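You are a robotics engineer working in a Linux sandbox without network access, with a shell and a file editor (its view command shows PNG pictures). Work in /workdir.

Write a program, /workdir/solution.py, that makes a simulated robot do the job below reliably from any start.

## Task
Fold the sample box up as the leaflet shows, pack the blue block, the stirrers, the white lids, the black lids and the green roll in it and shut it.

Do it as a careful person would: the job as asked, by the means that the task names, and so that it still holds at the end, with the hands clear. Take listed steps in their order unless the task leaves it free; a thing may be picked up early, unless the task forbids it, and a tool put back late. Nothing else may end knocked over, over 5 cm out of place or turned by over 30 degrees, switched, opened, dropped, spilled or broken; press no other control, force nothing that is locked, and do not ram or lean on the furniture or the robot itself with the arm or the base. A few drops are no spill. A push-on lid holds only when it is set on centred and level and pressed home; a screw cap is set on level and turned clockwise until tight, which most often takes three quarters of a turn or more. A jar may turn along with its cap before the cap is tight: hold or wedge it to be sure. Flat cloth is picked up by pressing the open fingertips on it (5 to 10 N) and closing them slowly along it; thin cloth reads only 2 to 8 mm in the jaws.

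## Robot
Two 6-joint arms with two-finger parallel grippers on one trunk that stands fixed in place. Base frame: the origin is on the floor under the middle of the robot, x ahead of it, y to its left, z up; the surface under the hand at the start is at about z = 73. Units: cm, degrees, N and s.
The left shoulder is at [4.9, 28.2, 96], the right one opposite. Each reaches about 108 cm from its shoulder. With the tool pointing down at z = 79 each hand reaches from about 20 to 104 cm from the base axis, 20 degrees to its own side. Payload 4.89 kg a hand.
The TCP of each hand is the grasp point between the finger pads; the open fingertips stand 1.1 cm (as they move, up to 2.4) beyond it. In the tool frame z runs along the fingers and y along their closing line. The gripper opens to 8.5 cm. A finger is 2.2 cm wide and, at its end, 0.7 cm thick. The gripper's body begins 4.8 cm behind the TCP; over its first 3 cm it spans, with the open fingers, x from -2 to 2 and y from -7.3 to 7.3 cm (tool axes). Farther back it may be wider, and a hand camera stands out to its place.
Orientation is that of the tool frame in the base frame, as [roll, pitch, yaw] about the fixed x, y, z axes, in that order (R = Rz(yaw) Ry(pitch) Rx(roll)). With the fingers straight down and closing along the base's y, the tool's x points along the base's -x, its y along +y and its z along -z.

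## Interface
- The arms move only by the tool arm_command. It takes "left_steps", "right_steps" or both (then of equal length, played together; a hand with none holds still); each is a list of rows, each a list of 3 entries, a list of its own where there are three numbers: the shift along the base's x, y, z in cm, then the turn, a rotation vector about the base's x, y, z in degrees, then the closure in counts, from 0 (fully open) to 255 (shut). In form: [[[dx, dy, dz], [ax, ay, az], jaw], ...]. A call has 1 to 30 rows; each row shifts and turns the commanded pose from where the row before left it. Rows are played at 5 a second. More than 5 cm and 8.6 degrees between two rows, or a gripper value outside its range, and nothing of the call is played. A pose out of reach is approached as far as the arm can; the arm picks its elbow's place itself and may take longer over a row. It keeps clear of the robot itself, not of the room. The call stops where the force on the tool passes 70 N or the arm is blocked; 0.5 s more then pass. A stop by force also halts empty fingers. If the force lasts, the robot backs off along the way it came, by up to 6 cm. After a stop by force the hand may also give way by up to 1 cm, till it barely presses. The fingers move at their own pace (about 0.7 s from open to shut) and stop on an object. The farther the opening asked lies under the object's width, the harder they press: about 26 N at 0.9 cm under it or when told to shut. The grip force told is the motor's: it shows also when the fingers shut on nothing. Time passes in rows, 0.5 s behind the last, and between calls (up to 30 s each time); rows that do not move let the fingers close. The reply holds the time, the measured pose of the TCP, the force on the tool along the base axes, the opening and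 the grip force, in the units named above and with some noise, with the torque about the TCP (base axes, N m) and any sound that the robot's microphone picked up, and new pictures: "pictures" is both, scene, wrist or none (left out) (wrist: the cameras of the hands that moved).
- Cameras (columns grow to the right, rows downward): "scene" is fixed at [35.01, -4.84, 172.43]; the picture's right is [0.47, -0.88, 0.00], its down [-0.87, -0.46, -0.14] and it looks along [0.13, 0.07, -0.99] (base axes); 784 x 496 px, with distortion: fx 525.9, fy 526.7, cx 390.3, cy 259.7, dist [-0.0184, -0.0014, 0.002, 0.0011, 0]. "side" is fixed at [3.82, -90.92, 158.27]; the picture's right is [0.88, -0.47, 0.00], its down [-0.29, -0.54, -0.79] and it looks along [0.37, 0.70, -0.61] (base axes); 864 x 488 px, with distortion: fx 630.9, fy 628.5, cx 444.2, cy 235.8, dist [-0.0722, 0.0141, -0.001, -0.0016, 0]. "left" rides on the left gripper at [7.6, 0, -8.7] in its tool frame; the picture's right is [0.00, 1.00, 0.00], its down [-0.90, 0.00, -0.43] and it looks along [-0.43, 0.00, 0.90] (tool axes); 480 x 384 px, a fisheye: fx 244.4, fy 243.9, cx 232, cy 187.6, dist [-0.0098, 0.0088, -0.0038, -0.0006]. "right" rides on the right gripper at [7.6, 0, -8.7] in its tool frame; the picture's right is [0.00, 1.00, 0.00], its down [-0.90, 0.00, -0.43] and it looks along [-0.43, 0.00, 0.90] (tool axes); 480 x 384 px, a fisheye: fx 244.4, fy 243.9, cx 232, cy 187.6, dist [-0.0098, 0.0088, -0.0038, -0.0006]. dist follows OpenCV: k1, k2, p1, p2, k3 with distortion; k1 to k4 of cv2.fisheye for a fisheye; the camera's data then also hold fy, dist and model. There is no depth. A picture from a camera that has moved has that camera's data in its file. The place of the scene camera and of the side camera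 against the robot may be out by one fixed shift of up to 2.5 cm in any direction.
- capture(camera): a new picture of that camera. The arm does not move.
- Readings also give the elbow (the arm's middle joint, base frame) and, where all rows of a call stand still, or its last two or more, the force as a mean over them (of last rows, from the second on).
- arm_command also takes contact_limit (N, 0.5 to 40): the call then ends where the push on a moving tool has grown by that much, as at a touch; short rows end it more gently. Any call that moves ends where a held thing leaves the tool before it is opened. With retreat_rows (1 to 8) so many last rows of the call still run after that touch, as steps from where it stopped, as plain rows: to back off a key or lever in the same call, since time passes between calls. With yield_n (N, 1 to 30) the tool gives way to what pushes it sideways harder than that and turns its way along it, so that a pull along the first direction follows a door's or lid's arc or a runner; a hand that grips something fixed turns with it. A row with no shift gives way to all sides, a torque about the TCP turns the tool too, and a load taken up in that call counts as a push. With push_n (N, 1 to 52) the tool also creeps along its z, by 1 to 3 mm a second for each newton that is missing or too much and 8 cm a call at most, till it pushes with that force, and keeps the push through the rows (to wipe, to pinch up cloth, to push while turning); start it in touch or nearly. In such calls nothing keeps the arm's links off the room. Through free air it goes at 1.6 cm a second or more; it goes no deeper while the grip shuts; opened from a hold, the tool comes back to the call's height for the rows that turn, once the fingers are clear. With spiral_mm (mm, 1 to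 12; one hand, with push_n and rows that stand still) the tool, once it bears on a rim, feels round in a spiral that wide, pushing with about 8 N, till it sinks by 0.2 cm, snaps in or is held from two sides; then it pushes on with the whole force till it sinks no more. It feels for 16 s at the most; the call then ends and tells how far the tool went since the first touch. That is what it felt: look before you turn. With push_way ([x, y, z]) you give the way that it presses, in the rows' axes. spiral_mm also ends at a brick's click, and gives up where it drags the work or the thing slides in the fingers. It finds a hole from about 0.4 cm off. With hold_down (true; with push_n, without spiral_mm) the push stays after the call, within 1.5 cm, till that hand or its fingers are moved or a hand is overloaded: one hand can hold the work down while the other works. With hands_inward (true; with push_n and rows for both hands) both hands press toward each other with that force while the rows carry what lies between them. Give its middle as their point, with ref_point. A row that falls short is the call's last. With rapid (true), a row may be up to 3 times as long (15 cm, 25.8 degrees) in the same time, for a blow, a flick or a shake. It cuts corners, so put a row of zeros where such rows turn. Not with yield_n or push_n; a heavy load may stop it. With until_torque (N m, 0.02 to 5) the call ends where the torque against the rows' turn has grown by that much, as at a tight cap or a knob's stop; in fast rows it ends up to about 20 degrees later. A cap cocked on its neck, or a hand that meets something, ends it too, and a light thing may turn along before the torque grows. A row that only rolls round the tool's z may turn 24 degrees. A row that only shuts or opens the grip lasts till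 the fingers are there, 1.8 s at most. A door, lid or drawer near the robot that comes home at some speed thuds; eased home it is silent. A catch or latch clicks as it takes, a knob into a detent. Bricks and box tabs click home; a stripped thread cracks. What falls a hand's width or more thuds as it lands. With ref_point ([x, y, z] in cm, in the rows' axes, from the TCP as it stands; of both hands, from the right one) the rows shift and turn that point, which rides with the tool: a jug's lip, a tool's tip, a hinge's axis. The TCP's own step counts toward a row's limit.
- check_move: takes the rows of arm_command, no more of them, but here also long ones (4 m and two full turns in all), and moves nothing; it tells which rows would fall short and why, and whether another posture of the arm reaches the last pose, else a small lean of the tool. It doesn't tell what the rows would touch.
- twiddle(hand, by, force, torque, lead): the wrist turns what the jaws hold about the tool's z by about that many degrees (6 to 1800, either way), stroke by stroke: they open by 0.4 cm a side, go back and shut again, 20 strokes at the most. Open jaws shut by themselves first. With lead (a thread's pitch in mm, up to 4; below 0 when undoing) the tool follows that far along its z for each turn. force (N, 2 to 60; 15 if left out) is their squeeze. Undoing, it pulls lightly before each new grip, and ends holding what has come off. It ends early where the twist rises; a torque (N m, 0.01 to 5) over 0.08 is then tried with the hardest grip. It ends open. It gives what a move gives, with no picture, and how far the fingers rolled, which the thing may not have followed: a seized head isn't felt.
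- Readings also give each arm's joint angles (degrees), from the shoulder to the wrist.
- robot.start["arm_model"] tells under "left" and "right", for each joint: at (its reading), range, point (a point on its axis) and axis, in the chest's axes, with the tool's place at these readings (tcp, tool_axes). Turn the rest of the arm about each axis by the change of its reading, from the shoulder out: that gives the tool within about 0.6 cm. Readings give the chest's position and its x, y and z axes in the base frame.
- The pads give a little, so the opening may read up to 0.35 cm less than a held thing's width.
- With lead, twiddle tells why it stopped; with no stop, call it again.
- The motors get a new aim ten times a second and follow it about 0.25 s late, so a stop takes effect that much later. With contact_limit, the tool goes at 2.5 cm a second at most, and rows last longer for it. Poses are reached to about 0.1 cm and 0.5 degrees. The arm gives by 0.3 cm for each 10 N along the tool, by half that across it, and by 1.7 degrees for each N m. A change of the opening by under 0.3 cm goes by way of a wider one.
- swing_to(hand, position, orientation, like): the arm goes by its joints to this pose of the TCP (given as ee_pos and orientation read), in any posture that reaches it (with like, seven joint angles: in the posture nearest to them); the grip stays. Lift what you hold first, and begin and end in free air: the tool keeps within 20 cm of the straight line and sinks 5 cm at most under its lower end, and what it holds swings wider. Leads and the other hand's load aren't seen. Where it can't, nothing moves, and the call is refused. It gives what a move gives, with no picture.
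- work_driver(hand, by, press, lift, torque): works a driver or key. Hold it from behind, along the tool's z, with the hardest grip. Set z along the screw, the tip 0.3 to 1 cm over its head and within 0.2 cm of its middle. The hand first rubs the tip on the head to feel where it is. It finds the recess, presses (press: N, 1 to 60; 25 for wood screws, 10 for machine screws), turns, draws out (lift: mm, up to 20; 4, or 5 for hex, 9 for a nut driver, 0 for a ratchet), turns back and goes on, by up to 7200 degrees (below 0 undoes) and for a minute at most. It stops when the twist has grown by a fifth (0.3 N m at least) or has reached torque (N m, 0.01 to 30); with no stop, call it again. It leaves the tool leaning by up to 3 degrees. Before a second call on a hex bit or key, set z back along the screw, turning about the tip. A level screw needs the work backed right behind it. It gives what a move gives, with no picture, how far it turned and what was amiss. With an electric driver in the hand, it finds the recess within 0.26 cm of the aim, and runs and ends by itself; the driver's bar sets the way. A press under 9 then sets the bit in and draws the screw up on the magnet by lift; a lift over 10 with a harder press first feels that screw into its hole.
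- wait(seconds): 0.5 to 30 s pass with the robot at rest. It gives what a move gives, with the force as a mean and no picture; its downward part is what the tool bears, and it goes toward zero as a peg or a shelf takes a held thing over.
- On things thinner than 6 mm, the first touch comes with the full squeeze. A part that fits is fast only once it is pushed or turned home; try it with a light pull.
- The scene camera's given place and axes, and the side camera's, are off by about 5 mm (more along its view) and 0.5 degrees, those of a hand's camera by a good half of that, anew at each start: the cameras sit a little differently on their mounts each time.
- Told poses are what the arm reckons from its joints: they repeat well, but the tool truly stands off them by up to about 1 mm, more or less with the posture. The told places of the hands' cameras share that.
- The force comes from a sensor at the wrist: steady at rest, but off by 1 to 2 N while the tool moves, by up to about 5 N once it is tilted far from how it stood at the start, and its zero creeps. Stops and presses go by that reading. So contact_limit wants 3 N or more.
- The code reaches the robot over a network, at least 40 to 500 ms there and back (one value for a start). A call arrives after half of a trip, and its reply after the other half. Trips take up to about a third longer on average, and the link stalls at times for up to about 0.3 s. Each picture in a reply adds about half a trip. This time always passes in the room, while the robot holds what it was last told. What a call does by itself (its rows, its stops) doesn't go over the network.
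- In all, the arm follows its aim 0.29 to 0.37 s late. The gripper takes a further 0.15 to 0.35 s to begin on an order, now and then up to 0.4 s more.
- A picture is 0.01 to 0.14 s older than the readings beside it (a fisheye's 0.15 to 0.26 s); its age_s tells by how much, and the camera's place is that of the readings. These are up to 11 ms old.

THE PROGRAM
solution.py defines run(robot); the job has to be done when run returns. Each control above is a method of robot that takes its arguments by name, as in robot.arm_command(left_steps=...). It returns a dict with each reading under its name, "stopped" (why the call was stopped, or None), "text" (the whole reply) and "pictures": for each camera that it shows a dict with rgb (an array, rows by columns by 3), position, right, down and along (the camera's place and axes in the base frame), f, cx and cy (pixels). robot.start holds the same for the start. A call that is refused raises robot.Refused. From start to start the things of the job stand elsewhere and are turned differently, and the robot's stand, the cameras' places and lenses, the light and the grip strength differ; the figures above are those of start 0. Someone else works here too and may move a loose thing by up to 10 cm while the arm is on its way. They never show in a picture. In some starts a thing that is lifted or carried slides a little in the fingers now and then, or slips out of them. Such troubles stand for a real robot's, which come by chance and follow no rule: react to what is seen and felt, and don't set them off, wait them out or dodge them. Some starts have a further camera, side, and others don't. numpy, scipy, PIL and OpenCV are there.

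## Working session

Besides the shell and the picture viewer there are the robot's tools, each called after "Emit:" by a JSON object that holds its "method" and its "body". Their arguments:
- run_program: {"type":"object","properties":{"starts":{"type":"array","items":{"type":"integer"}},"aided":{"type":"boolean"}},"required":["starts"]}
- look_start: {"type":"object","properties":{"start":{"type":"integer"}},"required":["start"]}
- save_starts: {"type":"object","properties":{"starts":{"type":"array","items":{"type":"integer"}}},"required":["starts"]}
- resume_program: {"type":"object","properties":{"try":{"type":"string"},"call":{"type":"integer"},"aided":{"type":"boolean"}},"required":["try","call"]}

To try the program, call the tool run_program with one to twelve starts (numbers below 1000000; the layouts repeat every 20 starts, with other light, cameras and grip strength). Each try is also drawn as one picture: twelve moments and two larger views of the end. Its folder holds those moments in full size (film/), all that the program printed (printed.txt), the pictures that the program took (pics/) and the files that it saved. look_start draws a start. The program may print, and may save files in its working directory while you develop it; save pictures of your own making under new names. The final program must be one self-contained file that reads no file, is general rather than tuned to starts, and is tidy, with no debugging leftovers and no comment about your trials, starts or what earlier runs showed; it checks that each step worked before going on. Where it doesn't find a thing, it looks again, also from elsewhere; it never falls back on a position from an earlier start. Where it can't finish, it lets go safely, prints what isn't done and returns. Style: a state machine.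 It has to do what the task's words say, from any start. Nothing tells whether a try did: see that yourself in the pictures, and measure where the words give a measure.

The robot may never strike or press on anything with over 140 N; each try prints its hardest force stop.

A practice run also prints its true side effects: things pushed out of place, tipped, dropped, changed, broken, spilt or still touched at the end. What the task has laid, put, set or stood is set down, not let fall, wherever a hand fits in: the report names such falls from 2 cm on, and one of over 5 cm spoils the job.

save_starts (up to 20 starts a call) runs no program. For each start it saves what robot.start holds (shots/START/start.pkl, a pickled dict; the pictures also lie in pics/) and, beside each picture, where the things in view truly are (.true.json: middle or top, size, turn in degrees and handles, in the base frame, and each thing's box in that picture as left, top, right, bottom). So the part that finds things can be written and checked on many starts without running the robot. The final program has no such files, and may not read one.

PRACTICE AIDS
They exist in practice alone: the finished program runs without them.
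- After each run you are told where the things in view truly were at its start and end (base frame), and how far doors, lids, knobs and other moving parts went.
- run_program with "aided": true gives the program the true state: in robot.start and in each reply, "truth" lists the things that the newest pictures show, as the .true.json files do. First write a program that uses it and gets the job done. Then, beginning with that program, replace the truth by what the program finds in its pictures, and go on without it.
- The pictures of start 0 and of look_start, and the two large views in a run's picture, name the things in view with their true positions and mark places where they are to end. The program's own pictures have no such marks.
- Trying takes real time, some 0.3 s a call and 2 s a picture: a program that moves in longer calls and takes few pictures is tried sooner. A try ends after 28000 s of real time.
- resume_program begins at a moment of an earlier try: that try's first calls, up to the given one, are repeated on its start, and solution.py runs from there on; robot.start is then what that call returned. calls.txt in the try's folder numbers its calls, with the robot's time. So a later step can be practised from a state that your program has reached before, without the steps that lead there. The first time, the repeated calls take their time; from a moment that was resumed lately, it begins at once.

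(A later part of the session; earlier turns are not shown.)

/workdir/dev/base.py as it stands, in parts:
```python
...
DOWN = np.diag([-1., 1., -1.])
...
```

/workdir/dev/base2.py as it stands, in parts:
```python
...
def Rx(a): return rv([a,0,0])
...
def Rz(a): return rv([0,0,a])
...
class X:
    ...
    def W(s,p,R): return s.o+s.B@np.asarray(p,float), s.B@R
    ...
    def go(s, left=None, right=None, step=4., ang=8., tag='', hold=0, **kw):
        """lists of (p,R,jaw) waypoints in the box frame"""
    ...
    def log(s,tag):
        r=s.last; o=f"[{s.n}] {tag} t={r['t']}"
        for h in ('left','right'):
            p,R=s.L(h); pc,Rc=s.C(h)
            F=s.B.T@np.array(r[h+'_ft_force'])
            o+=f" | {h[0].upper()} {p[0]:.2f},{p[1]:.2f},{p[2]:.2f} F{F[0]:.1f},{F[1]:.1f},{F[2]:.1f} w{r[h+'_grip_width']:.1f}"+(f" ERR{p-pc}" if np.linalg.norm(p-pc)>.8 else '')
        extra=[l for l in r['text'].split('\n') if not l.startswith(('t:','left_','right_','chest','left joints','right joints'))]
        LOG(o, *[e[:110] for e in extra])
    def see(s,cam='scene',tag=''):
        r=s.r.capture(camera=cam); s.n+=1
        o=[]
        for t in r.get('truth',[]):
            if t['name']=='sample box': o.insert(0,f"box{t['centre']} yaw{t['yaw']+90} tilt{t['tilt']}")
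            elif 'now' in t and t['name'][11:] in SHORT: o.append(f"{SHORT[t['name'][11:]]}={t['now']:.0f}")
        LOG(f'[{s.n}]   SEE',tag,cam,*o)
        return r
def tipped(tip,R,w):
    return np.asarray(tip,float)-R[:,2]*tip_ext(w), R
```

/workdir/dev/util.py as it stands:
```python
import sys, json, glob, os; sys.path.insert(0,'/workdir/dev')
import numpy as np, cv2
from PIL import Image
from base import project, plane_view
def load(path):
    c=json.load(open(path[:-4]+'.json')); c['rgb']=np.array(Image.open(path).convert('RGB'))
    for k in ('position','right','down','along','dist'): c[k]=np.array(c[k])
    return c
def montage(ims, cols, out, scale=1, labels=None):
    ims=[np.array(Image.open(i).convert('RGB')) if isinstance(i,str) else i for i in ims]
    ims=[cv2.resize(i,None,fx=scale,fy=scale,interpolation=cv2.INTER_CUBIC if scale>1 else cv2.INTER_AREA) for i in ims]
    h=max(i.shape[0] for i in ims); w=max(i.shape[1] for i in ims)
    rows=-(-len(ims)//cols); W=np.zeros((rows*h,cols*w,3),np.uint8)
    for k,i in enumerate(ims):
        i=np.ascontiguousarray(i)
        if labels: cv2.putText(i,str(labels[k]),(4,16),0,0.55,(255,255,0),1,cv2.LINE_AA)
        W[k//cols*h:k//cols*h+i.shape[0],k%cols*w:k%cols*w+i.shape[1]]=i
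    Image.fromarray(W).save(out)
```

```bash
cd /workdir; ./L
```

```text
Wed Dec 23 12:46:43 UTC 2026
/workdir/runs/004_start4
[1] above t=4.2 | L 0.05,5.43,3.10 F0.4,0.4,0.4 w8.5 | R -0.08,-16.45,2.63 F-0.1,0.3,0.2 w8.5
[2] press L t=6.5 | L 0.09,5.40,1.63 F-3.1,0.9,16.7 w8.6 | R -0.05,-15.69,1.25 F0.2,0.1,0.7 w8.5
[3] v -15.3 t=8.1 | L 0.09,5.40,1.63 F-2.8,0.9,16.6 w8.6 | R -0.07,-15.40,1.25 F0.3,-3.6,0.4 w8.5
[4] v -15.1 t=9.7 | L 0.10,5.43,1.63 F-2.4,2.1,16.6 w8.6 | R -0.05,-15.36,1.26 F-0.4,-8.6,0.8 w8.5
[5] a 5 t=11.3 | L 0.09,5.44,1.63 F-0.1,4.2,17.1 w8.6 | R -0.04,-15.35,1.52 F-0.6,-8.7,-1.1 w8.5
[6] a 10 t=12.8 | L 0.09,5.44,1.63 F-0.2,4.2,17.1 w8.6 | R -0.05,-15.27,1.85 F-0.4,-6.9,-1.8 w8.5
[7]   SEE  right box[42.5, 1.2, 73.1] yaw1.0 tilt0 RS=7 LS=0 RBE=0 RFE=-0 BW=0 FW=0 LBE=0 LFE=0 WT=-0
[8] a 20 t=14.7 | L 0.09,5.45,1.63 F-0.3,4.8,16.9 w8.6 | R -0.03,-15.13,2.48 F-0.0,-10.6,-2.0 w8.5
[9] a 30 t=16.5 | L 0.09,5.48,1.65 F0.2,5.2,17.0 w8.6 | R -0.04,-14.86,3.19 F-1.5,-10.7,0.0 w8.5
[10]   SEE  right box[42.5, 1.2, 73.1] yaw1.0 tilt0 RS=24 LS=0 RBE=0 RFE=-0 BW=0 FW=0 LBE=0 LFE=0 WT=-0
[11] a 45 t=18.6 | L 0.09,5.49,1.65 F0.4,5.8,17.1 w8.6 | R -0.06,-14.20,4.15 F-0.3,-15.1,7.0 w8.6
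[12] a 60 t=20.6 | L 0.09,5.50,1.65 F0.3,6.3,16.8 w8.6 | R -0.00,-13.24,5.06 F-4.4,-12.7,11.4 w8.6
[13]   SEE  right box[42.5, 1.2, 73.1] yaw1.0 tilt0 RS=55 LS=0 RBE=0 RFE=-0 BW=0 FW=0 LBE=0 LFE=0 WT=-0
[14] v -10.9 t=22.7 | L 0.07,5.50,1.64 F-0.9,4.2,16.4 w8.6 | R 0.02,-10.91,5.77 F-9.8,-6.8,51.2 w8.6 ERR[ 0.02 -0.01  1.85]
[15]   SEE  right box[42.5, 1.2, 73.1] yaw1.0 tilt0 RS=86 LS=0 RBE=0 RFE=-0 BW=0 FW=0 LBE=0 LFE=0 WT=-0
[16] back t=24.2 | L 0.11,5.50,1.64 F-1.2,3.9,17.2 w8.6 | R -0.05,-15.96,3.92 F-0.3,0.1,0.3 w8.5
[17]   SEE  right box[42.5, 1.2, 73.1] yaw1.0 tilt0 RS=39 LS=0 RFE=-0 RBE=0 BW=0 FW=0 LBE=0 LFE=0 WT=-0
[18] v -9 t=27.1 | L 0.12,5.50,1.64 F-1.1,3.9,17.4 w8.6 | R -0.07,-9.12,3.84 F0.4,-5.3,-0.2 w8.5
[19]   SEE  right box[42.5, 1.2, 73.1] yaw1.0 tilt0 RS=122 LS=0 RFE=-0 RBE=0 BW=0 FW=0 LBE=0 LFE=0 WT=-0
[20] back t=28.8 | L 0.12,5.50,1.64 F-0.9,4.2,17.4 w8.6 | R -0.06,-16.02,3.93 F0.1,0.1,0.5 w8.5
[21]   SEE  right box[42.5, 1.2, 73.1] yaw1.0 tilt0 RS=63 LS=0 BW=0 FW=0 RFE=-0 RBE=0 LBE=0 LFE=0 WT=-0
[22] v -7.5 t=32.0 | L 0.12,5.51,1.64 F-1.0,4.4,17.5 w8.6 | R -0.03,-7.74,3.95 F-0.2,-7.3,2.6 w8.5
[23]   SEE  right box[42.6, 1.3, 73.1] yaw1.0 tilt0 RS=138 LS=0 RBE=-8 RFE=-8 BW=0 FW=0 LBE=0 LFE=0 WT=-0
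[24] back t=34.0 | L 0.12,5.51,1.64 F-1.0,4.0,17.6 w8.6 | R -0.04,-16.01,3.93 F-0.4,0.7,-0.4 w8.5
[25]   SEE  right box[42.6, 1.3, 73.1] yaw1.0 tilt0 RS=72 LS=0 BW=0 FW=0 RFE=-0 RBE=-0 LBE=0 LFE=0 WT=-0
[27]   SEE  right box[42.6, 1.2, 73.1] yaw1.0 tilt0 RS=72 LS=0 BW=0 FW=0 RFE=-0 RBE=-0 LBE=0 LFE=0 WT=-0
```

```bash
cd /workdir; cat > dev/e3.py <<'EOF'
def run(robot):
    x=X(robot,(42.55,1.2,0.8))
    RL=Rx(-20)@Rz(-90)@DOWN
    RR=Rz(90)@DOWN
    x.cmd['left']=x.W([0,5.3,.98],RL)
    def corner(a,r=3.6):
        a=np.radians(a); return (*tipped([0,-9.64-1.1-r*np.cos(a)-.15*np.sin(a),0.15+r*np.sin(a)-.15*np.cos(a)],RR,8.5),0)
    out=(*tipped([0,-14,3.75],RR,8.5),0)
    def bend(a,wait=0):
        arc=[corner(t) for t in np.linspace(90,a,6)]
        x.go(right=[out]+arc,hold=2,step=1.5,tag=f'to {a}')
        x.see('right')
        if wait:
            x.last=robot.wait(seconds=wait); x.n+=1; x.log('waited')
        x.go(right=arc[::-1]+[out],step=2,tag='back')
        x.see('right')
    bend(138); bend(138,10); bend(168); bend(178)
    # reverse bend from inside
    x.go(right=[(*tipped([0,-14,7],RR,8.5),0),(*tipped([0,-6,7],RR,8.5),0),(*tipped([0,-6,3.75],RR,8.5),0)],tag='inside')
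    def inner(a,r=3.6):
        a=np.radians(a); return (*tipped([0,-9.64+1.1-r*np.cos(a)+.15*np.sin(a),0.15+r*np.sin(a)+.15*np.cos(a)],RR,8.5),0)
    for a in (50,10):
        arc=[inner(t) for t in np.linspace(90,a,6)]
        x.go(right=arc,hold=2,step=1.5,tag=f'rev {a}'); x.see('right')
        x.go(right=arc[::-1]+[(*tipped([0,-6,3.75],RR,8.5),0)],step=2,tag='back'); x.see('right')
    x.go(right=[(*tipped([0,-6,8],RR,8.5),0),(*tipped([0,-12,8],RR,8.5),0)],tag='up')
    x.go(left=[([-3,5.3,.98],RL,0)],step=.5,tag='drag'); x.see('right')
    x.go(left=[([-3,5.3,.98],Rz(8)@RL,0)],ang=2,tag='turn'); x.see('right')
    # look at the right hand with the left camera
    x.go(left=[([-3,5.3,12],RL,0),([0,10,14],Rx(-65)@Rz(-90)@DOWN,0)],right=[([0,-14,12],RR,255),([0,-14,12],DOWN,255)],tag='look'); x.see('left')
    x.go(right=[([0,-14,12],RR,255)]); x.see('left')
    x.go(right=[([0,-14,12],RR,0)],hold=3); x.see('left')
EOF
cat dev/base.py dev/base2.py dev/e3.py > solution.py
```

```text
(no output)
```

Emit:
{"method": "resume_program", "body": {"try": "runs/004_start4", "call": 24, "aided": true}}

```text
start 4: the program ran to its end; ended at 90 s after 37 calls; force stops 0; side effects: none; picture: runs/005_start4/film.png
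truly, at the start (base frame, cm): sample box middle [42.5, 1.1, 73.1], turned -89.0 degrees; blue block middle [62.1, 22.0, 73.8], turned 149.0 degrees; sample box inside top [42.7, 1.1, 73.3], turned -89.0 degrees; stirrers middle [27.8, -20.6, 73.8], turned 146.0 degrees; white lids middle [26.8, 22.0, 73.8], turned -41.0 degrees; black lids middle [47.7, -26.2, 73.8], turned 142.0 degrees; green roll middle [42.0, 21.1, 73.8], turned -106.0 degrees; sample box right lid wing middle [62.5, -9.6, 73.1], turned to 0.0 degrees (shut 90.0, open 0.0); sample box right back ear middle [52.6, -10.7, 73.1], turned to 0.0 degrees (shut 90.0, open 0.0); leaflet middle [68.6, -51.5, 86.3], turned -90.0 degrees; folded blue t-shirt middle [43.1, 45.8, 75.9], turned -89.0 degrees; leaflet middle [83.7, -2.2, 86.3], turned -90.0 degrees; folded red t-shirt middle [43.8, 46.1, 73.9], turned -91.0 degrees; sample box right side middle [42.7, -10.9, 73.1], turned to 0.0 degrees (shut 90.0, open 0.0); brass thumb nut middle [42.7, -45.7, 79.9], turned -90.0 degrees; sample box lid middle [62.0, 1.4, 73.1], turned to 0.0 degrees (shut 90.0, open 0.0)
truly, at the end (base frame, cm): sample box middle [40.6, 0.6, 73.2], turned -87.0 degrees; blue block middle [62.1, 22.0, 73.8], turned 149.0 degrees; sample box inside top [40.8, 0.7, 73.3], turned -87.0 degrees; stirrers middle [27.8, -20.6, 73.8], turned 146.0 degrees; white lids middle [26.8, 22.0, 73.8], turned -41.0 degrees; black lids middle [47.7, -26.2, 73.8], turned 142.0 degrees; green roll middle [42.0, 21.1, 73.8], turned -106.0 degrees; sample box left side middle [40.1, 12.6, 73.2], turned to 1.1 degrees (shut 90.0, open 0.0); sample box right side middle [41.1, -10.5, 75.0], turned to 51.5 degrees (shut 90.0, open 0.0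); sample box front wall middle [30.6, 0.2, 73.2], turned to 0.1 degrees (shut 90.0, open 0.0); sample box left front ear middle [29.9, 12.2, 73.2], turned to 0.1 degrees (shut 90.0, open 0.0); sample box back wall middle [50.7, 1.1, 73.2], turned to 0.0 degrees (shut 90.0, open 0.0); sample box left back ear middle [50.1, 13.1, 73.2], turned to 0.1 degrees (shut 90.0, open 0.0); sample box wall top middle [27.9, 0.1, 73.2], turned to -0.0 degrees (shut 90.0, open 0.0); sample box right back ear middle [51.1, -10.2, 74.8], turned to -6.1 degrees (shut 90.0, open 0.0); sample box right front ear middle [30.9, -11.1, 74.8], turned to -5.5 degrees (shut 90.0, open 0.0)
truly, parts that move: sample box right lid wing turns from 90 (shut) to 0 (open) degrees: 0 at the start, 0 to 0 on the way, 0 at the end; sample box right back ear turns from 90 (shut) to 0 (open) degrees: 0 at the start, -78.8 to 0 on the way, -6.1 at the end; sample box right side turns from 90 (shut) to 0 (open) degrees: 0 at the start, 0 to 161.5 on the way, 51.5 at the end; sample box lid turns from 90 (shut) to 0 (open) degrees: 0 at the start, 0 to 0 on the way, 0 at the end; sample box left side turns from 90 (shut) to 0 (open) degrees: 0 at the start, 0 to 1.2 on the way, 1.1 at the end; sample box right front ear turns from 90 (shut) to 0 (open) degrees: -0 at the start, -78.8 to -0 on the way, -5.5 at the end; sample box back wall turns from 90 (shut) to 0 (open) degrees: -0 at the start, -0 to 0.3 on the way, 0 at the end; sample box front wall turns from 90 (shut) to 0 (open) degrees: -0 at the start, -0 to 0.2 on the way, 0.1 at the end
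```

```bash
cd /workdir; ./L; which gcc g++ cc clang
```

```text
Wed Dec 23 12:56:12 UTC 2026
/workdir/runs/005_start4
[1] to 138 t=37.1 | L 0.05,5.41,1.61 F-0.7,3.8,17.4 w8.6 | R 0.03,-8.23,3.84 F-1.9,-4.2,2.3 w8.5
[2]   SEE  right box[42.6, 1.2, 73.1] yaw1.0 tilt0 RS=135 LS=0 RBE=-2 RFE=-2 BW=0 FW=0 LBE=0 LFE=0 WT=-0
[3] back t=39.6 | L 0.05,5.41,1.61 F-0.4,3.7,17.6 w8.6 | R -0.04,-13.98,4.87 F0.0,0.7,0.4 w8.5
[4]   SEE  right box[42.6, 1.2, 73.1] yaw1.0 tilt0 RS=75 LS=0 RBE=-1 RFE=-1 BW=0 FW=0 LBE=0 LFE=0 WT=-0
[5] to 138 t=42.7 | L 0.05,5.41,1.61 F-0.5,4.1,17.3 w8.6 | R 0.04,-8.21,3.82 F-1.2,-4.7,2.4 w8.5
[6]   SEE  right box[42.6, 1.2, 73.1] yaw1.0 tilt0 RS=136 LS=0 RBE=-2 RFE=-2 BW=0 FW=0 LBE=0 LFE=0 WT=-0
[7] waited t=53.5 | L 0.05,5.40,1.61 F-0.5,4.0,17.1 w8.6 | R 0.05,-8.20,3.82 F-1.1,-4.5,2.4 w8.5
[8] back t=55.8 | L 0.05,5.40,1.61 F-0.7,3.9,17.2 w8.6 | R -0.01,-13.97,4.86 F0.2,0.2,-0.4 w8.5
[9]   SEE  right box[42.6, 1.2, 73.1] yaw1.0 tilt0 RS=80 LS=0 RBE=-1 RFE=-1 BW=0 FW=0 LBE=0 LFE=0 WT=-0
[10] to 168 t=58.9 | L 0.04,5.42,1.61 F-0.8,5.0,16.9 w8.6 | R 0.04,-7.48,2.82 F-2.9,-11.7,15.5 w8.6
[11]   SEE  right box[42.6, 1.3, 73.1] yaw1.0 tilt0 RS=157 LS=0 RBE=-62 RFE=-62 BW=0 FW=0 LBE=0 LFE=0 WT=-0
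[12] back t=61.4 | L 0.06,5.42,1.61 F-0.9,4.2,17.0 w8.6 | R 0.01,-13.94,4.84 F-0.9,0.2,0.2 w8.5
[13]   SEE  right box[42.6, 1.3, 73.1] yaw1.0 tilt0 RS=86 LS=0 RBE=-34 RFE=-34 BW=0 FW=0 LBE=0 LFE=0 WT=-0
[14] to 178 t=64.5 | L 0.04,5.41,1.61 F-0.8,5.0,16.3 w8.6 | R 0.06,-7.32,2.44 F-5.0,-13.5,26.4 w8.6 ERR[ 0.06 -0.17  0.9 ]
[15]   SEE  right box[42.6, 1.3, 73.1] yaw1.0 tilt0 RS=162 LS=0 RBE=-79 RFE=-79 BW=0 FW=0 LBE=0 LFE=0 WT=-0
[16] back t=67.0 | L 0.06,5.41,1.61 F-0.8,4.7,16.8 w8.6 | R 0.03,-13.93,4.85 F-0.9,0.1,-0.5 w8.5
[17]   SEE  right box[42.6, 1.3, 73.1] yaw1.0 tilt0 RS=91 LS=0 RBE=-39 RFE=-39 BW=0 FW=0 LBE=0 LFE=0 WT=-0
[18] inside t=68.8 | L 0.06,5.41,1.61 F-1.3,3.8,17.4 w8.6 | R 0.05,-5.87,4.92 F-0.3,0.2,0.6 w8.5
[19] rev 50 t=71.3 | L 0.08,5.00,1.67 F-0.0,-9.3,16.8 w8.6 | R 0.27,-10.06,4.97 F0.6,17.3,18.7 w8.6 ERR[0.27 0.67 0.85]
[20]   SEE  right box[42.7, 0.6, 73.3] yaw1.0 tilt1 RS=72 LS=1 RBE=-34 RFE=-31 FW=0 BW=0 LBE=0 LFE=0 WT=-0
[21] back t=73.8 | L 0.09,5.08,1.63 F0.0,-6.2,15.2 w8.6 | R 0.04,-5.91,4.83 F-0.8,0.3,-0.2 w8.5
[22]   SEE  right box[42.7, 0.6, 73.1] yaw1.0 tilt0 RS=81 LS=1 FW=0 BW=0 RFE=-31 RBE=-33 LBE=0 LFE=0 WT=-0
[23] rev 10 t=76.5 | L 0.09,5.07,1.62 F-0.1,-6.8,14.8 w8.6 | R 0.04,-12.00,2.12 F-0.8,0.6,2.1 w8.5
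[24]   SEE  right box[42.7, 0.3, 73.1] yaw1.0 tilt0 RS=16 LS=1 RFE=-1 RBE=-1 LBE=0 BW=0 FW=0 LFE=0 WT=-0
[25] back t=79.0 | L 0.09,5.10,1.62 F0.2,-5.4,14.7 w8.6 | R 0.06,-5.93,4.88 F0.2,0.6,0.2 w8.5
[26]   SEE  right box[42.7, 0.3, 73.1] yaw1.0 tilt0 LS=1 RS=47 LBE=0 BW=0 FW=0 LFE=0 RBE=-5 RFE=-4 WT=-0
[27] up t=80.8 | L 0.09,5.12,1.61 F-0.3,-5.0,15.3 w8.6 | R -0.03,-11.91,9.07 F-0.5,0.5,0.0 w8.5
[28] drag t=82.7 | L -2.71,5.22,1.58 F6.0,0.6,11.7 w8.7 | R -0.01,-11.88,9.08 F-0.5,0.7,0.1 w8.5
[29]   SEE  right box[40.8, 0.4, 73.1] yaw2.0 tilt0 LS=1 RS=50 RBE=-5 FW=0 LFE=0 LBE=0 BW=0 WT=-0 RFE=-5
[30] turn t=84.4 | L -2.89,5.11,1.56 F3.0,-3.8,12.3 w8.7 | R -0.01,-11.89,9.08 F-0.9,0.5,0.1 w8.5
[31]   SEE  right box[40.7, 0.6, 73.1] yaw3.0 tilt0 LS=1 RS=51 FW=0 RBE=-6 LFE=0 BW=0 LBE=0 WT=-0 RFE=-5
[32] look t=85.6 | L -2.88,5.28,3.44 F2.4,1.0,-0.2 w8.5 | R 0.14,-12.41,9.62 F1.2,0.6,-1.1 w1.9 stopped in row 3 (left hand): the held thing left the tool; the commanded pose is now the measured one
[33]   SEE  left box[40.6, 0.6, 73.2] yaw3.0 tilt0 LS=1 RS=52 FW=0 LFE=0 RBE=-6 BW=0 LBE=0 WT=-0 RFE=-6
[34]  t=86.9 | L -3.07,5.26,3.17 F0.5,0.6,0.4 w8.5 | R -0.11,-13.89,12.08 F-0.1,0.4,-0.6 w0.0
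[35]   SEE  left box[40.6, 0.6, 73.2] yaw3.0 tilt0 LS=1 RS=52 FW=0 LFE=0 BW=0 LBE=0 WT=-0 RBE=-6 RFE=-6
[36]  t=89.6 | L -3.07,5.26,3.17 F0.0,0.7,0.2 w8.5 | R -0.10,-13.88,12.06 F-0.4,-0.4,-1.0 w8.5
[37]   SEE  left box[40.6, 0.6, 73.2] yaw3.0 tilt0 LS=1 RS=52 FW=0 LFE=0 BW=0 LBE=0 WT=-0 RBE=-6 RFE=-6which: no gcc in (/usr/local/sbin:/usr/local/bin:/usr/sbin:/usr/bin:/sbin:/bin)
which: no g++ in (/usr/local/sbin:/usr/local/bin:/usr/sbin:/usr/bin:/sbin:/bin)
which: no cc in (/usr/local/sbin:/usr/local/bin:/usr/sbin:/usr/bin:/sbin:/bin)
which: no clang in (/usr/local/sbin:/usr/local/bin:/usr/sbin:/usr/bin:/sbin:/bin)
```

```bash
cd /workdir; ls runs; ls runs/005_start4/pics | grep png | tail -5; python3 - <<'EOF'
import sys; sys.path.insert(0,'/workdir/dev')
from util import *
fs=sorted(glob.glob('/workdir/runs/005_start4/pics/0*_left.png'))[-3:]
fr=sorted(glob.glob('/workdir/runs/005_start4/pics/0*_right.png'))
montage(fs+[fr[1],fr[2],fr[7]],3,'/tmp/a.png',1.0)
EOF
```

```text
002_start4
003_start4
004_start4
005_start4
067_right.png
069_right.png
071_left.png
073_left.png
076_left.png
```

View /tmp/a.png

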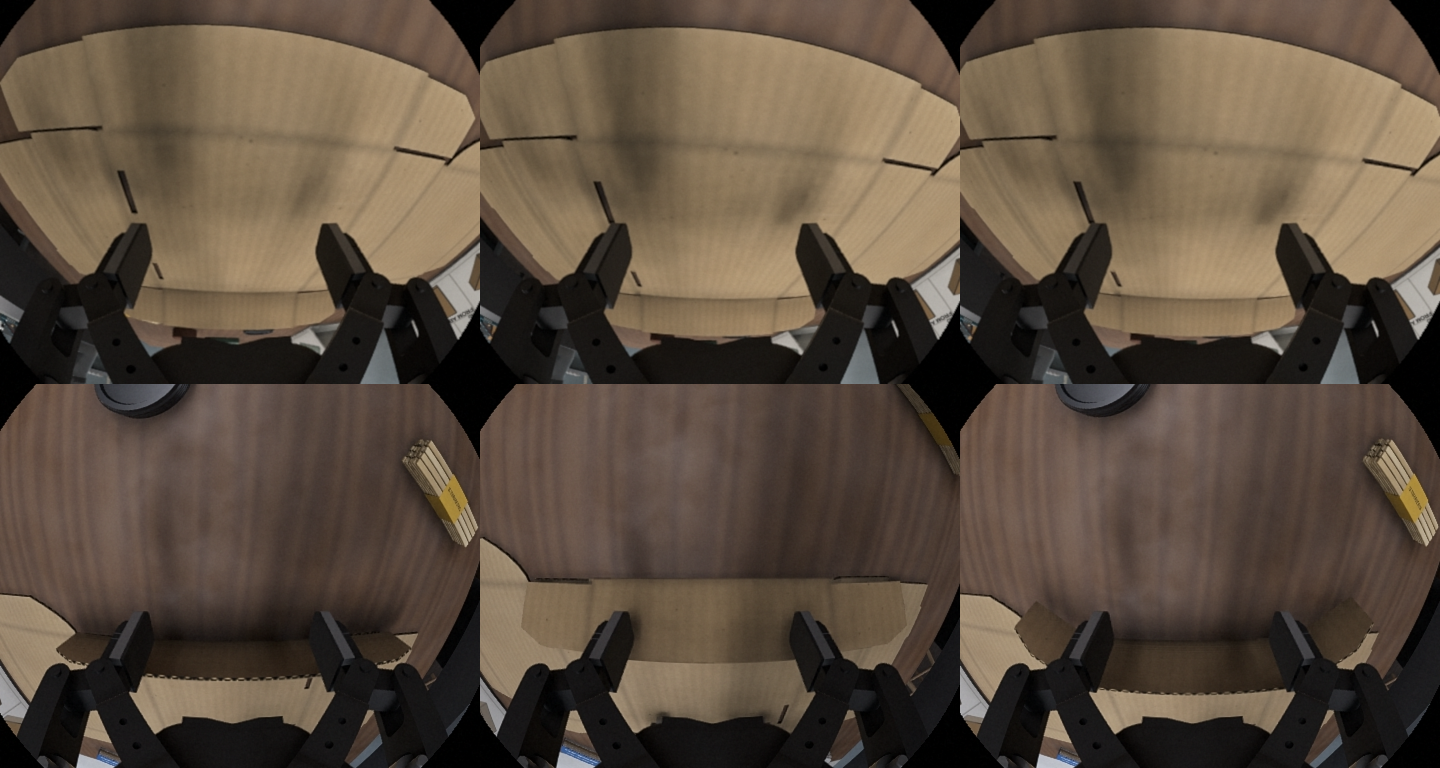

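```bash
cd /workdir; cat > dev/p1_geom.py <<'EOF'
import cv2
import numpy as np
from scipy.spatial.transform import Rotation

HANDS = ("left", "right")
DOWN = np.diag([-1.0, 1.0, -1.0])
OPEN = 8.5
PAD_HALF = 1.1
PAD_THICK = 0.75

CARD = 0.3
MID = CARD / 2
WALL = 4.72
SIDE_V = 9.64
END_U = 7.64
EAR_U = 7.32


def sin(deg):
    return np.sin(np.radians(deg))


def cos(deg):
    return np.cos(np.radians(deg))


def turn(vector):
    return Rotation.from_rotvec(np.radians(vector)).as_matrix()


def rot_x(deg):
    return turn([deg, 0, 0])


def rot_y(deg):
    return turn([0, deg, 0])


def rot_z(deg):
    return turn([0, 0, deg])


def tip_reach(width):
    """How far the fingertips stand beyond the TCP at this opening."""
    return np.sqrt(5.75 ** 2 - (width / 2 - 0.57) ** 2) - 3.3


def jaw_counts(width):
    return int(np.clip(round(255 * (1 - width / OPEN)), 0, 255))


def facing(camera_heading, lean=0.0, lean_heading=None):
    """Fingers down, the camera toward a heading, the wrist leant toward a heading."""
    heading = camera_heading if lean_heading is None else lean_heading
    return turn(lean * np.array([-sin(heading), cos(heading), 0])) @ rot_z(camera_heading + 180) @ DOWN


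class Way:
    """A waypoint: the place of a point of the fingertips, the tool's axes and the opening."""

    def __init__(self, point, axes, width, step=4.0, offset=(0, 0, 0), rest=0):
        self.axes = axes
        self.tcp = np.asarray(point, float) - np.asarray(offset, float) - axes[:, 2] * tip_reach(width)
        self.width, self.step, self.rest = width, step, rest


class Frame:
    """A level frame on the table."""

    def __init__(self, x, y, z, yaw):
        self.origin, self.yaw, self.axes = np.array([x, y, z], float), yaw, rot_z(yaw)

    def to_base(self, points):
        return self.origin + np.asarray(points, float) @ self.axes.T

    def to_local(self, points):
        return (np.asarray(points, float) - self.origin) @ self.axes


class Failed(Exception):
    pass
EOF
cat > dev/p2_arms.py <<'EOF'


class Arms:
    """Turns waypoints into rows and keeps track of what the arms were last told."""

    def __init__(self, robot):
        self.robot = robot
        self.reading = robot.start
        self.aim = {hand: self.pose(hand) for hand in HANDS}
        self.width = {hand: min(OPEN, self.opening(hand)) for hand in HANDS}
        self.heard = ""

    def pose(self, hand):
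        axes = Rotation.from_euler("xyz", self.reading[hand + "_orientation"], degrees=True).as_matrix()
        return np.array(self.reading[hand + "_ee_pos"], float), axes

    def opening(self, hand):
        return self.reading[hand + "_grip_width"]

    def force(self, hand):
        return np.array(self.reading[hand + "_ft_force"], float)

    def tip(self, hand):
        tcp, axes = self.pose(hand)
        return tcp + axes[:, 2] * tip_reach(min(OPEN, self.opening(hand)))

    def send(self, rows, **options):
        self.reading = self.robot.arm_command(**{hand + "_steps": r for hand, r in rows.items()}, **options)
        self.heard += self.reading["text"]
        if self.reading["stopped"]:
            self.aim = {hand: self.pose(hand) for hand in HANDS}
        return self.reading["stopped"]

    def sample(self, frame, tracks):
        """One pose and opening for each row and hand; the hands' waypoints are reached together."""
        poses = {hand: [] for hand in tracks}
        now = {hand: self.aim[hand] for hand in tracks}
        for k in range(max(map(len, tracks.values()))):
            legs, count, rest = {}, 1, 0
            for hand, track in tracks.items():
                way = track[min(k, len(track) - 1)]
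                tcp, axes = frame.to_base(way.tcp), frame.axes @ way.axes
                shift = tcp - now[hand][0]
                spin = Rotation.from_matrix(axes @ now[hand][1].T).as_rotvec(degrees=True)
                count = max(count, np.linalg.norm(shift) / way.step, np.linalg.norm(spin) / 8.0)
                rest = max(rest, way.rest if k < len(track) else 0)
                legs[hand] = (*now[hand], shift, spin, way.width)
                now[hand] = (tcp, axes)
            count = int(np.ceil(count - 1e-6))
            for hand, (tcp, axes, shift, spin, width) in legs.items():
                for part in np.minimum(np.arange(1, count + rest + 1) / count, 1.0):
                    poses[hand].append((tcp + part * shift, turn(part * spin) @ axes, width))
        return poses

    def rows_along(self, poses):
        """Rows from the present aim through the poses, with the number of the pose each row heads for."""
        rows, index = {hand: [] for hand in poses}, []
        now = dict(self.aim)
        for k in range(len(next(iter(poses.values())))):
            legs = {}
            for hand, track in poses.items():
                tcp, axes, width = track[k]
                spin = Rotation.from_matrix(axes @ now[hand][1].T).as_rotvec(degrees=True)
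                legs[hand] = (tcp - now[hand][0], spin, width)
                now[hand] = (tcp, axes)
            count = int(max(max(np.linalg.norm(s) / 4.9, np.linalg.norm(w) / 8.5) for s, w, _ in legs.values())) + 1
            for hand, (shift, spin, width) in legs.items():
                rows[hand] += [[(shift / count).tolist(), (spin / count).tolist(), jaw_counts(width)]] * count
            index += [k] * count
        return rows, index

    def move(self, frame, tracks, carrying=False, **options):
        """Plays the waypoints; returns why the move was stopped, or None."""
        poses = self.sample(frame, tracks)
        while next(iter(poses.values())):
            rows, index = self.rows_along(poses)
            count = max(n for n in range(1, min(30, len(index)) + 1) if n == len(index) or index[n] != index[n - 1])
            stopped = self.send({hand: r[:count] for hand, r in rows.items()}, **options)
            done = index[count - 1]
            if stopped:
                row = re.search(r"row (\d+)", stopped)
                done = index[min(int(row.group(1)), count) - 1] if row else done
            for hand, track in poses.items():
                self.width[hand] = track[done][2]
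                if not stopped:
                    self.aim[hand] = track[done][:2]
            if stopped and (carrying or "left the tool" not in stopped):
                return stopped
            poses = {hand: track[min(done + 1, len(track) - bool(stopped)):] for hand, track in poses.items()}
        return None

    def press(self, hand, newtons):
        """Presses straight down with one hand and leaves the push on."""
        rows = [[[0, 0, 0], [0, 0, 0], jaw_counts(self.width[hand])]] * 4
        self.send({hand: rows}, push_n=newtons, hold_down=True, push_way=[0, 0, -1])

    def wait(self, seconds):
        self.reading = self.robot.wait(seconds=seconds)
EOF
sed -i '1i import re\n' dev/p1_geom.py
cat > dev/dbg.py <<'EOF'


np.set_printoptions(suppress=True, precision=2)
def LOG(*a):
    with open('log.txt', 'a') as f: print(*a, file=f)
SHORT={'right side':'RS','left side':'LS','right front ear':'RFE','left front ear':'LFE','right back ear':'RBE','left back ear':'LBE','front wall':'FW','wall top':'WT','inner wall':'IW','back wall':'BW','lid':'LID','lid flap':'FLAP','right lid wing':'RW','left lid wing':'LW'}
DBG = {'n': 0, 'frame': Frame(0, 0, 73, 0), 'tag': '', 'box': None}
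def truth_line(r):
    o = []; d = {}
    for t in r.get('truth', []):
        if t['name'] == 'sample box':
            o.insert(0, f"box{t['centre']} yaw{t['yaw']+90} tilt{t['tilt']}"); DBG['box'] = t
        elif 'now' in t and t['name'][11:] in SHORT: d[SHORT[t['name'][11:]]] = t['now']
    return ' '.join(o + [f'{k}={d[k]:.0f}' for k in SHORT.values() if k in d and abs(d[k]) > 1.5])
class Spy:
    def __init__(s, robot): s.r = robot; s.start = robot.start; s.Refused = robot.Refused
    def __getattr__(s, name):
        def call(**kw):
            r = getattr(s.r, name)(**kw); DBG['n'] += 1; F = DBG['frame']
            o = f"[{DBG['n']}] {DBG['tag']}"; DBG['tag'] = ''
            if name == 'capture': o += f" SEE {kw['camera']} " + truth_line(r)
            elif name == 'check_move': o += ' check ' + r['text'][:200]
            else:
                o += f" t={r['t']}"
                for h in HANDS:
                    R = Rotation.from_euler('xyz', r[h+'_orientation'], degrees=True).as_matrix(); w = r[h+'_grip_width']
                    p = F.to_local(np.array(r[h+'_ee_pos']) + R[:, 2]*tip_reach(min(w, OPEN))); f = np.array(r[h+'_ft_force']) @ F.axes
                    if h+'_steps' in kw or name != 'arm_command': o += f" | {h[0].upper()} {p[0]:.2f},{p[1]:.2f},{p[2]:.2f} F{f[0]:.0f},{f[1]:.0f},{f[2]:.0f} w{w:.2f}"
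                    elif abs(f[2]) > 3: o += f" | {h[0]} {f[2]:.0f}N"
                o += ' ' + ' '.join(l[:120] for l in r['text'].split('\n') if not l.startswith(('t:', 'left_', 'right_', 'chest', 'left joints', 'right joints')))
                if r.get('pictures'): o += ' ' + truth_line(r)
            LOG(o)
            return r
        return call
def TAG(t): DBG['tag'] = t
EOF
cat > dev/p3_fold.py <<'EOF'


class Folder:
    def __init__(self, robot, box):
        self.robot, self.arms, self.box = robot, Arms(robot), box
        self.holder = None

    def hand(self, side):
        """The hand on that side of the box: +1 is the box's left, seen from its front."""
        return "left" if side * cos(self.box.yaw) > 0 else "right"

    def go(self, side, *ways, **options):
        if self.holder == side:
            self.let_go()
        return self.arms.move(self.box, {self.hand(side): list(ways)}, **options)

    def tip(self, side):
        return self.box.to_local(self.arms.tip(self.hand(side)))

    def axes(self, side):
        return self.box.axes.T @ self.arms.aim[self.hand(side)][1]

    def felt(self, side):
        return self.arms.force(self.hand(side)) @ self.box.axes

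    def let_go(self):
        hand = self.hand(self.holder)
        self.arms.aim[hand] = self.arms.pose(hand)
        self.holder = None

    def rise(self, side, height=8.0):
        """The waypoint straight above the hand."""
        if self.holder == side:
            self.let_go()
        u, v, z = self.tip(side)
        return Way([u, v, max(z, height)], self.axes(side), self.arms.width[self.hand(side)], step=2.5)

    def hold_floor(self, side, u=0.0, v=2.5, other=None):
        axes = facing(90 * side, 10)
        tracks = {self.hand(side): [self.rise(side), Way([u, v * side, 8], axes, OPEN),
                                    Way([u, v * side, CARD + 0.4], axes, OPEN, step=2.5)]}
        if other is not None:
            tracks[self.hand(-side)] = [self.rise(-side), other]
        self.arms.move(self.box, tracks)
        TAG('press')
        self.arms.press(self.hand(side), 16)
        self.holder = side

    def fold_flap(self, side, hinge, heading, length, angle, width=OPEN, dwell=2.0):
        """Lifts a flat flap by friction on its edge, gets under it and bends it over."""
        out, axes = np.array([cos(heading), sin(heading), 0]), facing(heading)

        def corner(reach, z, step=1.0, rest=0):
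            return Way(np.array([*hinge, z]) + reach * out, axes, width, step, -PAD_HALF * out, rest)

        TAG('edge')
        self.go(side, corner(length + 0.7, 1.0, 3.0), corner(length + 0.7, 0.0, 0.5), corner(length - 0.33, 0.0, 0.4, 2))
        arc = [corner((length - 0.33 + a / 500) * cos(a), (length - 0.33 + a / 500) * sin(a) + a / 600) for a in range(6, 67, 6)]
        TAG('lift')
        self.go(side, *arc)
        SEE(self.hand(side))
        TAG('under')
        self.go(side, corner(length + 0.6, 0.9 * length + 0.6, 2.0), corner(length + 0.6, 0.5, 2.0))
        SEE(self.hand(side))
        drop = 1.2
        arc = [corner(length * cos(a) + 0.1, max(0.5, length * sin(a) - drop)) for a in (20, 30, 40, 50, 60, 75)]
        radius = length - drop
        over = [corner(radius * cos(a) + MID * sin(a), radius * sin(a) + MID - MID * cos(a)) for a in np.linspace(90, angle, 6)]
        TAG('over')
        self.go(side, *arc, *over)
        SEE(self.hand(side))
        self.arms.wait(dwell)
        TAG('back')
        self.go(side, *over[::-2], corner(length * 0.6, radius, 2.0), corner(length * 0.6, 8, 3.0))
        SEE(self.hand(side))

    def fold_side(self, side):
        self.hold_floor(-side, other=Way([0, side * 16.2, 8], facing(90 * side), OPEN))
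        self.fold_flap(side, (0, side * SIDE_V), 90 * side, WALL, 137, dwell=4)

    def fold_ear(self, side, end, lean):
        """Sweeps the ear round with the inner finger, then pinches it to its side wall."""
        axes, width, z = facing(180), 5.0, 2.3
        wall = SIDE_V + 3.3 * np.tan(np.radians(lean))

        def inner(along, inward, z, step=1.2):
            point = [end * (EAR_U + along), side * (wall - inward), z]
            return Way(point, axes, width, step, [0, -side * (width + PAD_THICK) / 2, 0])

        arc = [inner(3.9 * cos(a), 3.9 * sin(a), z) for a in range(-15, 121, 15)]
        pinch = [end * (EAR_U - 3.0), side * (SIDE_V - 0.2), z]
        TAG('sweep')
        self.go(side, self.rise(side), inner(3.9, -2.2, 8, 4.0), inner(3.9, -2.2, z, 2.5), *arc, Way(pinch, axes, width, 1.0))
        SEE(self.hand(side))
        TAG('pinch')
        self.go(side, Way(pinch, axes, 1.3, rest=6))
        SEE(self.hand(side))
        TAG('off')
        self.go(side, Way(pinch, axes, width, rest=4), *arc[:-4:-1], inner(0.3, 3.9, 8, 2.5))
        SEE(self.hand(side))
EOF
cat > dev/e4.py <<'EOF'
def run(robot):
    global SEE
    robot=Spy(robot)
    def SEE(c): robot.capture(camera=c)
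    box=Frame(42.5,1.15,73,0.8); DBG['frame']=box
    f=Folder(robot,box)
    f.fold_side(-1); f.fold_side(1)
    f.fold_ear(1,-1,12)
    f.hold_floor(1,other=Way([-11,-14,8],facing(180),5))
    f.fold_ear(-1,-1,12)
    SEE('side')
EOF
cat > B <<'EOF'
#!/bin/bash
cd /workdir; cat dev/p[0-9]_*.py dev/dbg.py dev/$1.py > solution.py; python3 -m py_compile solution.py; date
EOF
chmod +x B; ./B e4
```

```text
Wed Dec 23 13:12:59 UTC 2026
```

Emit:
{"method": "run_program", "body": {"starts": [4], "aided": true}}

```text
start 4: the program ran to its end; ended at 76 s after 39 calls; force stops 0; side effects: sample box is still touched; picture: runs/006_start4/film.png
truly, at the start (base frame, cm): sample box middle [42.5, 1.1, 73.1], turned -89.0 degrees; blue block middle [62.1, 22.0, 73.8], turned 149.0 degrees; sample box inside top [42.7, 1.1, 73.3], turned -89.0 degrees; stirrers middle [27.8, -20.6, 73.8], turned 146.0 degrees; white lids middle [26.8, 22.0, 73.8], turned -41.0 degrees; black lids middle [47.7, -26.2, 73.8], turned 142.0 degrees; green roll middle [42.0, 21.1, 73.8], turned -106.0 degrees; sample box right lid wing middle [62.5, -9.6, 73.1], turned to 0.0 degrees (shut 90.0, open 0.0); sample box right back ear middle [52.6, -10.7, 73.1], turned to 0.0 degrees (shut 90.0, open 0.0); leaflet middle [68.6, -51.5, 86.3], turned -90.0 degrees; folded blue t-shirt middle [43.1, 45.8, 75.9], turned -89.0 degrees; leaflet middle [83.7, -2.2, 86.3], turned -90.0 degrees; folded red t-shirt middle [43.8, 46.1, 73.9], turned -91.0 degrees; sample box right side middle [42.7, -10.9, 73.1], turned to 0.0 degrees (shut 90.0, open 0.0); brass thumb nut middle [42.7, -45.7, 79.9], turned -90.0 degrees; sample box lid middle [62.0, 1.4, 73.1], turned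 to 0.0 degrees (shut 90.0, open 0.0)
truly, at the end (base frame, cm): sample box middle [42.6, 1.0, 73.1], turned -89.0 degrees; blue block middle [62.1, 22.0, 73.8], turned 149.0 degrees; sample box inside top [42.8, 1.0, 73.3], turned -89.0 degrees; stirrers middle [27.8, -20.6, 73.8], turned 146.0 degrees; white lids middle [26.8, 22.0, 73.8], turned -41.0 degrees; black lids middle [47.7, -26.2, 73.8], turned 142.0 degrees; green roll middle [42.0, 21.1, 73.8], turned -106.0 degrees; sample box left side middle [42.4, 11.3, 75.4], turned to 74.3 degrees (shut 90.0, open 0.0); sample box left front ear middle [35.2, 8.3, 76.2], turned to 91.3 degrees (shut 90.0, open 0.0); sample box right front ear middle [32.6, -11.2, 73.2], turned to -0.0 degrees (shut 90.0, open 0.0); sample box front wall middle [32.6, 0.8, 73.1], turned to 0.0 degrees (shut 90.0, open 0.0); sample box back wall middle [52.6, 1.2, 73.1], turned to 0.0 degrees (shut 90.0, open 0.0); sample box right side middle [42.8, -11.0, 73.2], turned to 0.1 degrees (shut 90.0, open 0.0); sample box left back ear middle [52.4, 11.5, 75.4], turned to -0.8 degrees (shut 90.0, open 0.0); sample box wall top middle [29.9, 0.8, 73.2], turned to -0.0 degrees (shut 90.0, open 0.0); sample box inner wall middle [27.3, 0.7, 73.2], turned to -0.0 degrees (shut 90.0, open 0.0)
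truly, parts that move: sample box right lid wing turns from 90 (shut) to 0 (open) degrees: 0 at the start, 0 to 0 on the way, 0 at the end; sample box right back ear turns from 90 (shut) to 0 (open) degrees: 0 at the start, 0 to 0.1 on the way, 0.1 at the end; sample box right side turns from 90 (shut) to 0 (open) degrees: 0 at the start, 0 to 0.1 on the way, 0.1 at the end; sample box lid turns from 90 (shut) to 0 (open) degrees: 0 at the start, 0 to 0 on the way, 0 at the end; sample box left side turns from 90 (shut) to 0 (open) degrees: 0 at the start, 0 to 137.7 on the way, 74.3 at the end; sample box front wall turns from 90 (shut) to 0 (open) degrees: -0 at the start, -0 to -0 on the way, 0 at the end; sample box back wall turns from 90 (shut) to 0 (open) degrees: -0 at the start, -0 to 0.1 on the way, 0 at the end; sample box wall top turns from 90 (shut) to 0 (open) degrees: -0 at the start, -0 to -0 on the way, -0 at the end
```

```bash
cd /workdir; ./L
```

```text
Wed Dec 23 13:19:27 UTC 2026
/workdir/runs/006_start4
[1]  t=4.0 | L -0.02,2.47,0.70 F0,0,1 w8.53 | R -0.05,-16.19,8.06 F0,0,-0 w8.53 
[2] press t=5.6 | L 0.01,2.45,0.40 F-4,-1,16 w8.55 
[3] edge t=8.3 | l 16N | R -0.06,-15.36,0.06 F0,-8,0 w8.53 
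[4] lift t=11.3 | l 15N | R -0.11,-12.54,4.29 F-0,1,-0 w8.53 
[5]  SEE right box[42.5, 1.2, 73.1] yaw1.0 tilt0
[6] under t=13.2 | l 15N | R -0.05,-16.03,0.60 F0,1,0 w8.53 
[7]  SEE right box[42.5, 1.2, 73.1] yaw1.0 tilt0
[8] over t=16.9 | l 16N | R -0.07,-8.28,2.76 F-1,-0,0 w8.53 
[9]  SEE right box[42.5, 1.2, 73.1] yaw1.0 tilt0
[10]  t=21.6 | L 0.05,2.55,0.38 F-2,2,16 w8.55 | R -0.08,-8.29,2.76 F-1,0,0 w8.53 
[11] back t=24.2 | l 16N | R -0.10,-13.54,8.07 F-0,-0,0 w8.53 
[12]  SEE right box[42.5, 1.2, 73.1] yaw1.0 tilt0
[13]  t=27.3 | L -0.10,16.16,7.45 F-0,-0,-0 w8.53 | R -0.08,-2.45,0.80 F-0,0,0 w8.53 
[14] press t=28.9 | R -0.02,-2.45,0.40 F-5,1,18 w8.55 
[15] edge t=31.6 | L -0.07,15.49,-0.05 F-1,14,16 w8.55 | r 16N 
[16] lift t=34.6 | L -0.07,12.68,3.88 F0,7,4 w8.55 | r 15N 
[17]  SEE left box[42.6, 0.9, 73.1] yaw1.0 tilt0 LS=65
[18] under t=36.5 | L -0.12,15.95,-0.02 F0,0,0 w8.53 | r 15N 
[19]  SEE left box[42.6, 1.0, 73.1] yaw1.0 tilt0 LS=30
[20] over t=40.2 | L -0.08,8.37,2.33 F-2,9,4 w8.53 | r 14N 
[21]  SEE left box[42.6, 1.0, 73.1] yaw1.0 tilt0 LS=137 LFE=-4 LBE=-4
[22]  t=45.0 | L -0.07,8.33,2.29 F-1,8,4 w8.53 | R 0.04,-2.67,0.40 F-2,-6,15 w8.55 
[23] back t=47.5 | L -0.12,13.49,7.48 F0,0,-0 w8.53 | r 14N 
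[24]  SEE left box[42.6, 1.0, 73.1] yaw1.0 tilt0 LS=79
[25] sweep t=54.0 | L -4.44,9.36,1.79 F-1,-0,-0 w5.04 | r 15N 
[26]  SEE left box[42.6, 1.0, 73.1] yaw1.0 tilt0 LS=79 LFE=145
[27] pinch t=56.3 | L -4.46,9.35,1.78 F1,1,-0 w1.35 | r 15N 
[28]  SEE left box[42.6, 1.0, 73.1] yaw1.0 tilt0 LS=84 LFE=168
[29] off t=59.5 | L -7.72,9.31,7.49 F0,0,-0 w5.07 | r 15N 
[30]  SEE left box[42.6, 1.0, 73.1] yaw1.0 tilt0 LS=74 LFE=91
[31]  t=64.2 | L -0.16,2.44,0.42 F-0,2,6 w8.55 | R -11.10,-13.94,7.30 F-0,1,-0 w4.99 
[32] press t=65.7 | L -0.15,2.45,0.38 F-3,2,15 w8.55 
[33] sweep t=69.9 | l 16N | R -4.44,-9.42,1.63 F-1,0,0 w4.99 
[34]  SEE right box[42.6, 1.0, 73.1] yaw1.0 tilt0 LS=74 LFE=91
[35] pinch t=72.2 | l 17N | R -4.46,-9.42,1.61 F-1,1,-1 w1.33 
[36]  SEE right box[42.6, 1.0, 73.1] yaw1.0 tilt0 LS=74 LFE=91
[37] off t=75.3 | l 16N | R -7.74,-9.25,7.29 F-0,1,-1 w5.04 
[38]  SEE right box[42.6, 1.0, 73.1] yaw1.0 tilt0 LS=74 LFE=91
[39]  SEE side box[42.6, 1.0, 73.1] yaw1.0 tilt0 LS=74 LFE=91
```

```bash
cd /workdir; cat > dev/e5.py <<'EOF'
def run(robot):
    global SEE
    robot=Spy(robot)
    def SEE(c): robot.capture(camera=c)
    box=Frame(42.5,1.15,73,0.8); DBG['frame']=box
    f=Folder(robot,box); f.holder=1
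    out, axes = np.array([0,-1.,0]), facing(-90)
    def corner(reach, z, step=1.0, rest=0):
        return Way(np.array([0,-SIDE_V, z]) + reach * out, axes, OPEN, step, -PAD_HALF * out, rest)
    w=corner(WALL-.33,0); f.arms.aim['right']=(box.to_base(w.tcp),box.axes@axes)
    L=WALL
    for grp in ([6],[12,18],[24,30,36],[42,48,54]):
        f.go(-1,*[corner((L - 0.33 + a / 500) * cos(a), (L - 0.33 + a / 500) * sin(a) + a / 600) for a in grp]); SEE('right')
EOF
./B e5
```

```text
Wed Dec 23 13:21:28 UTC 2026
```

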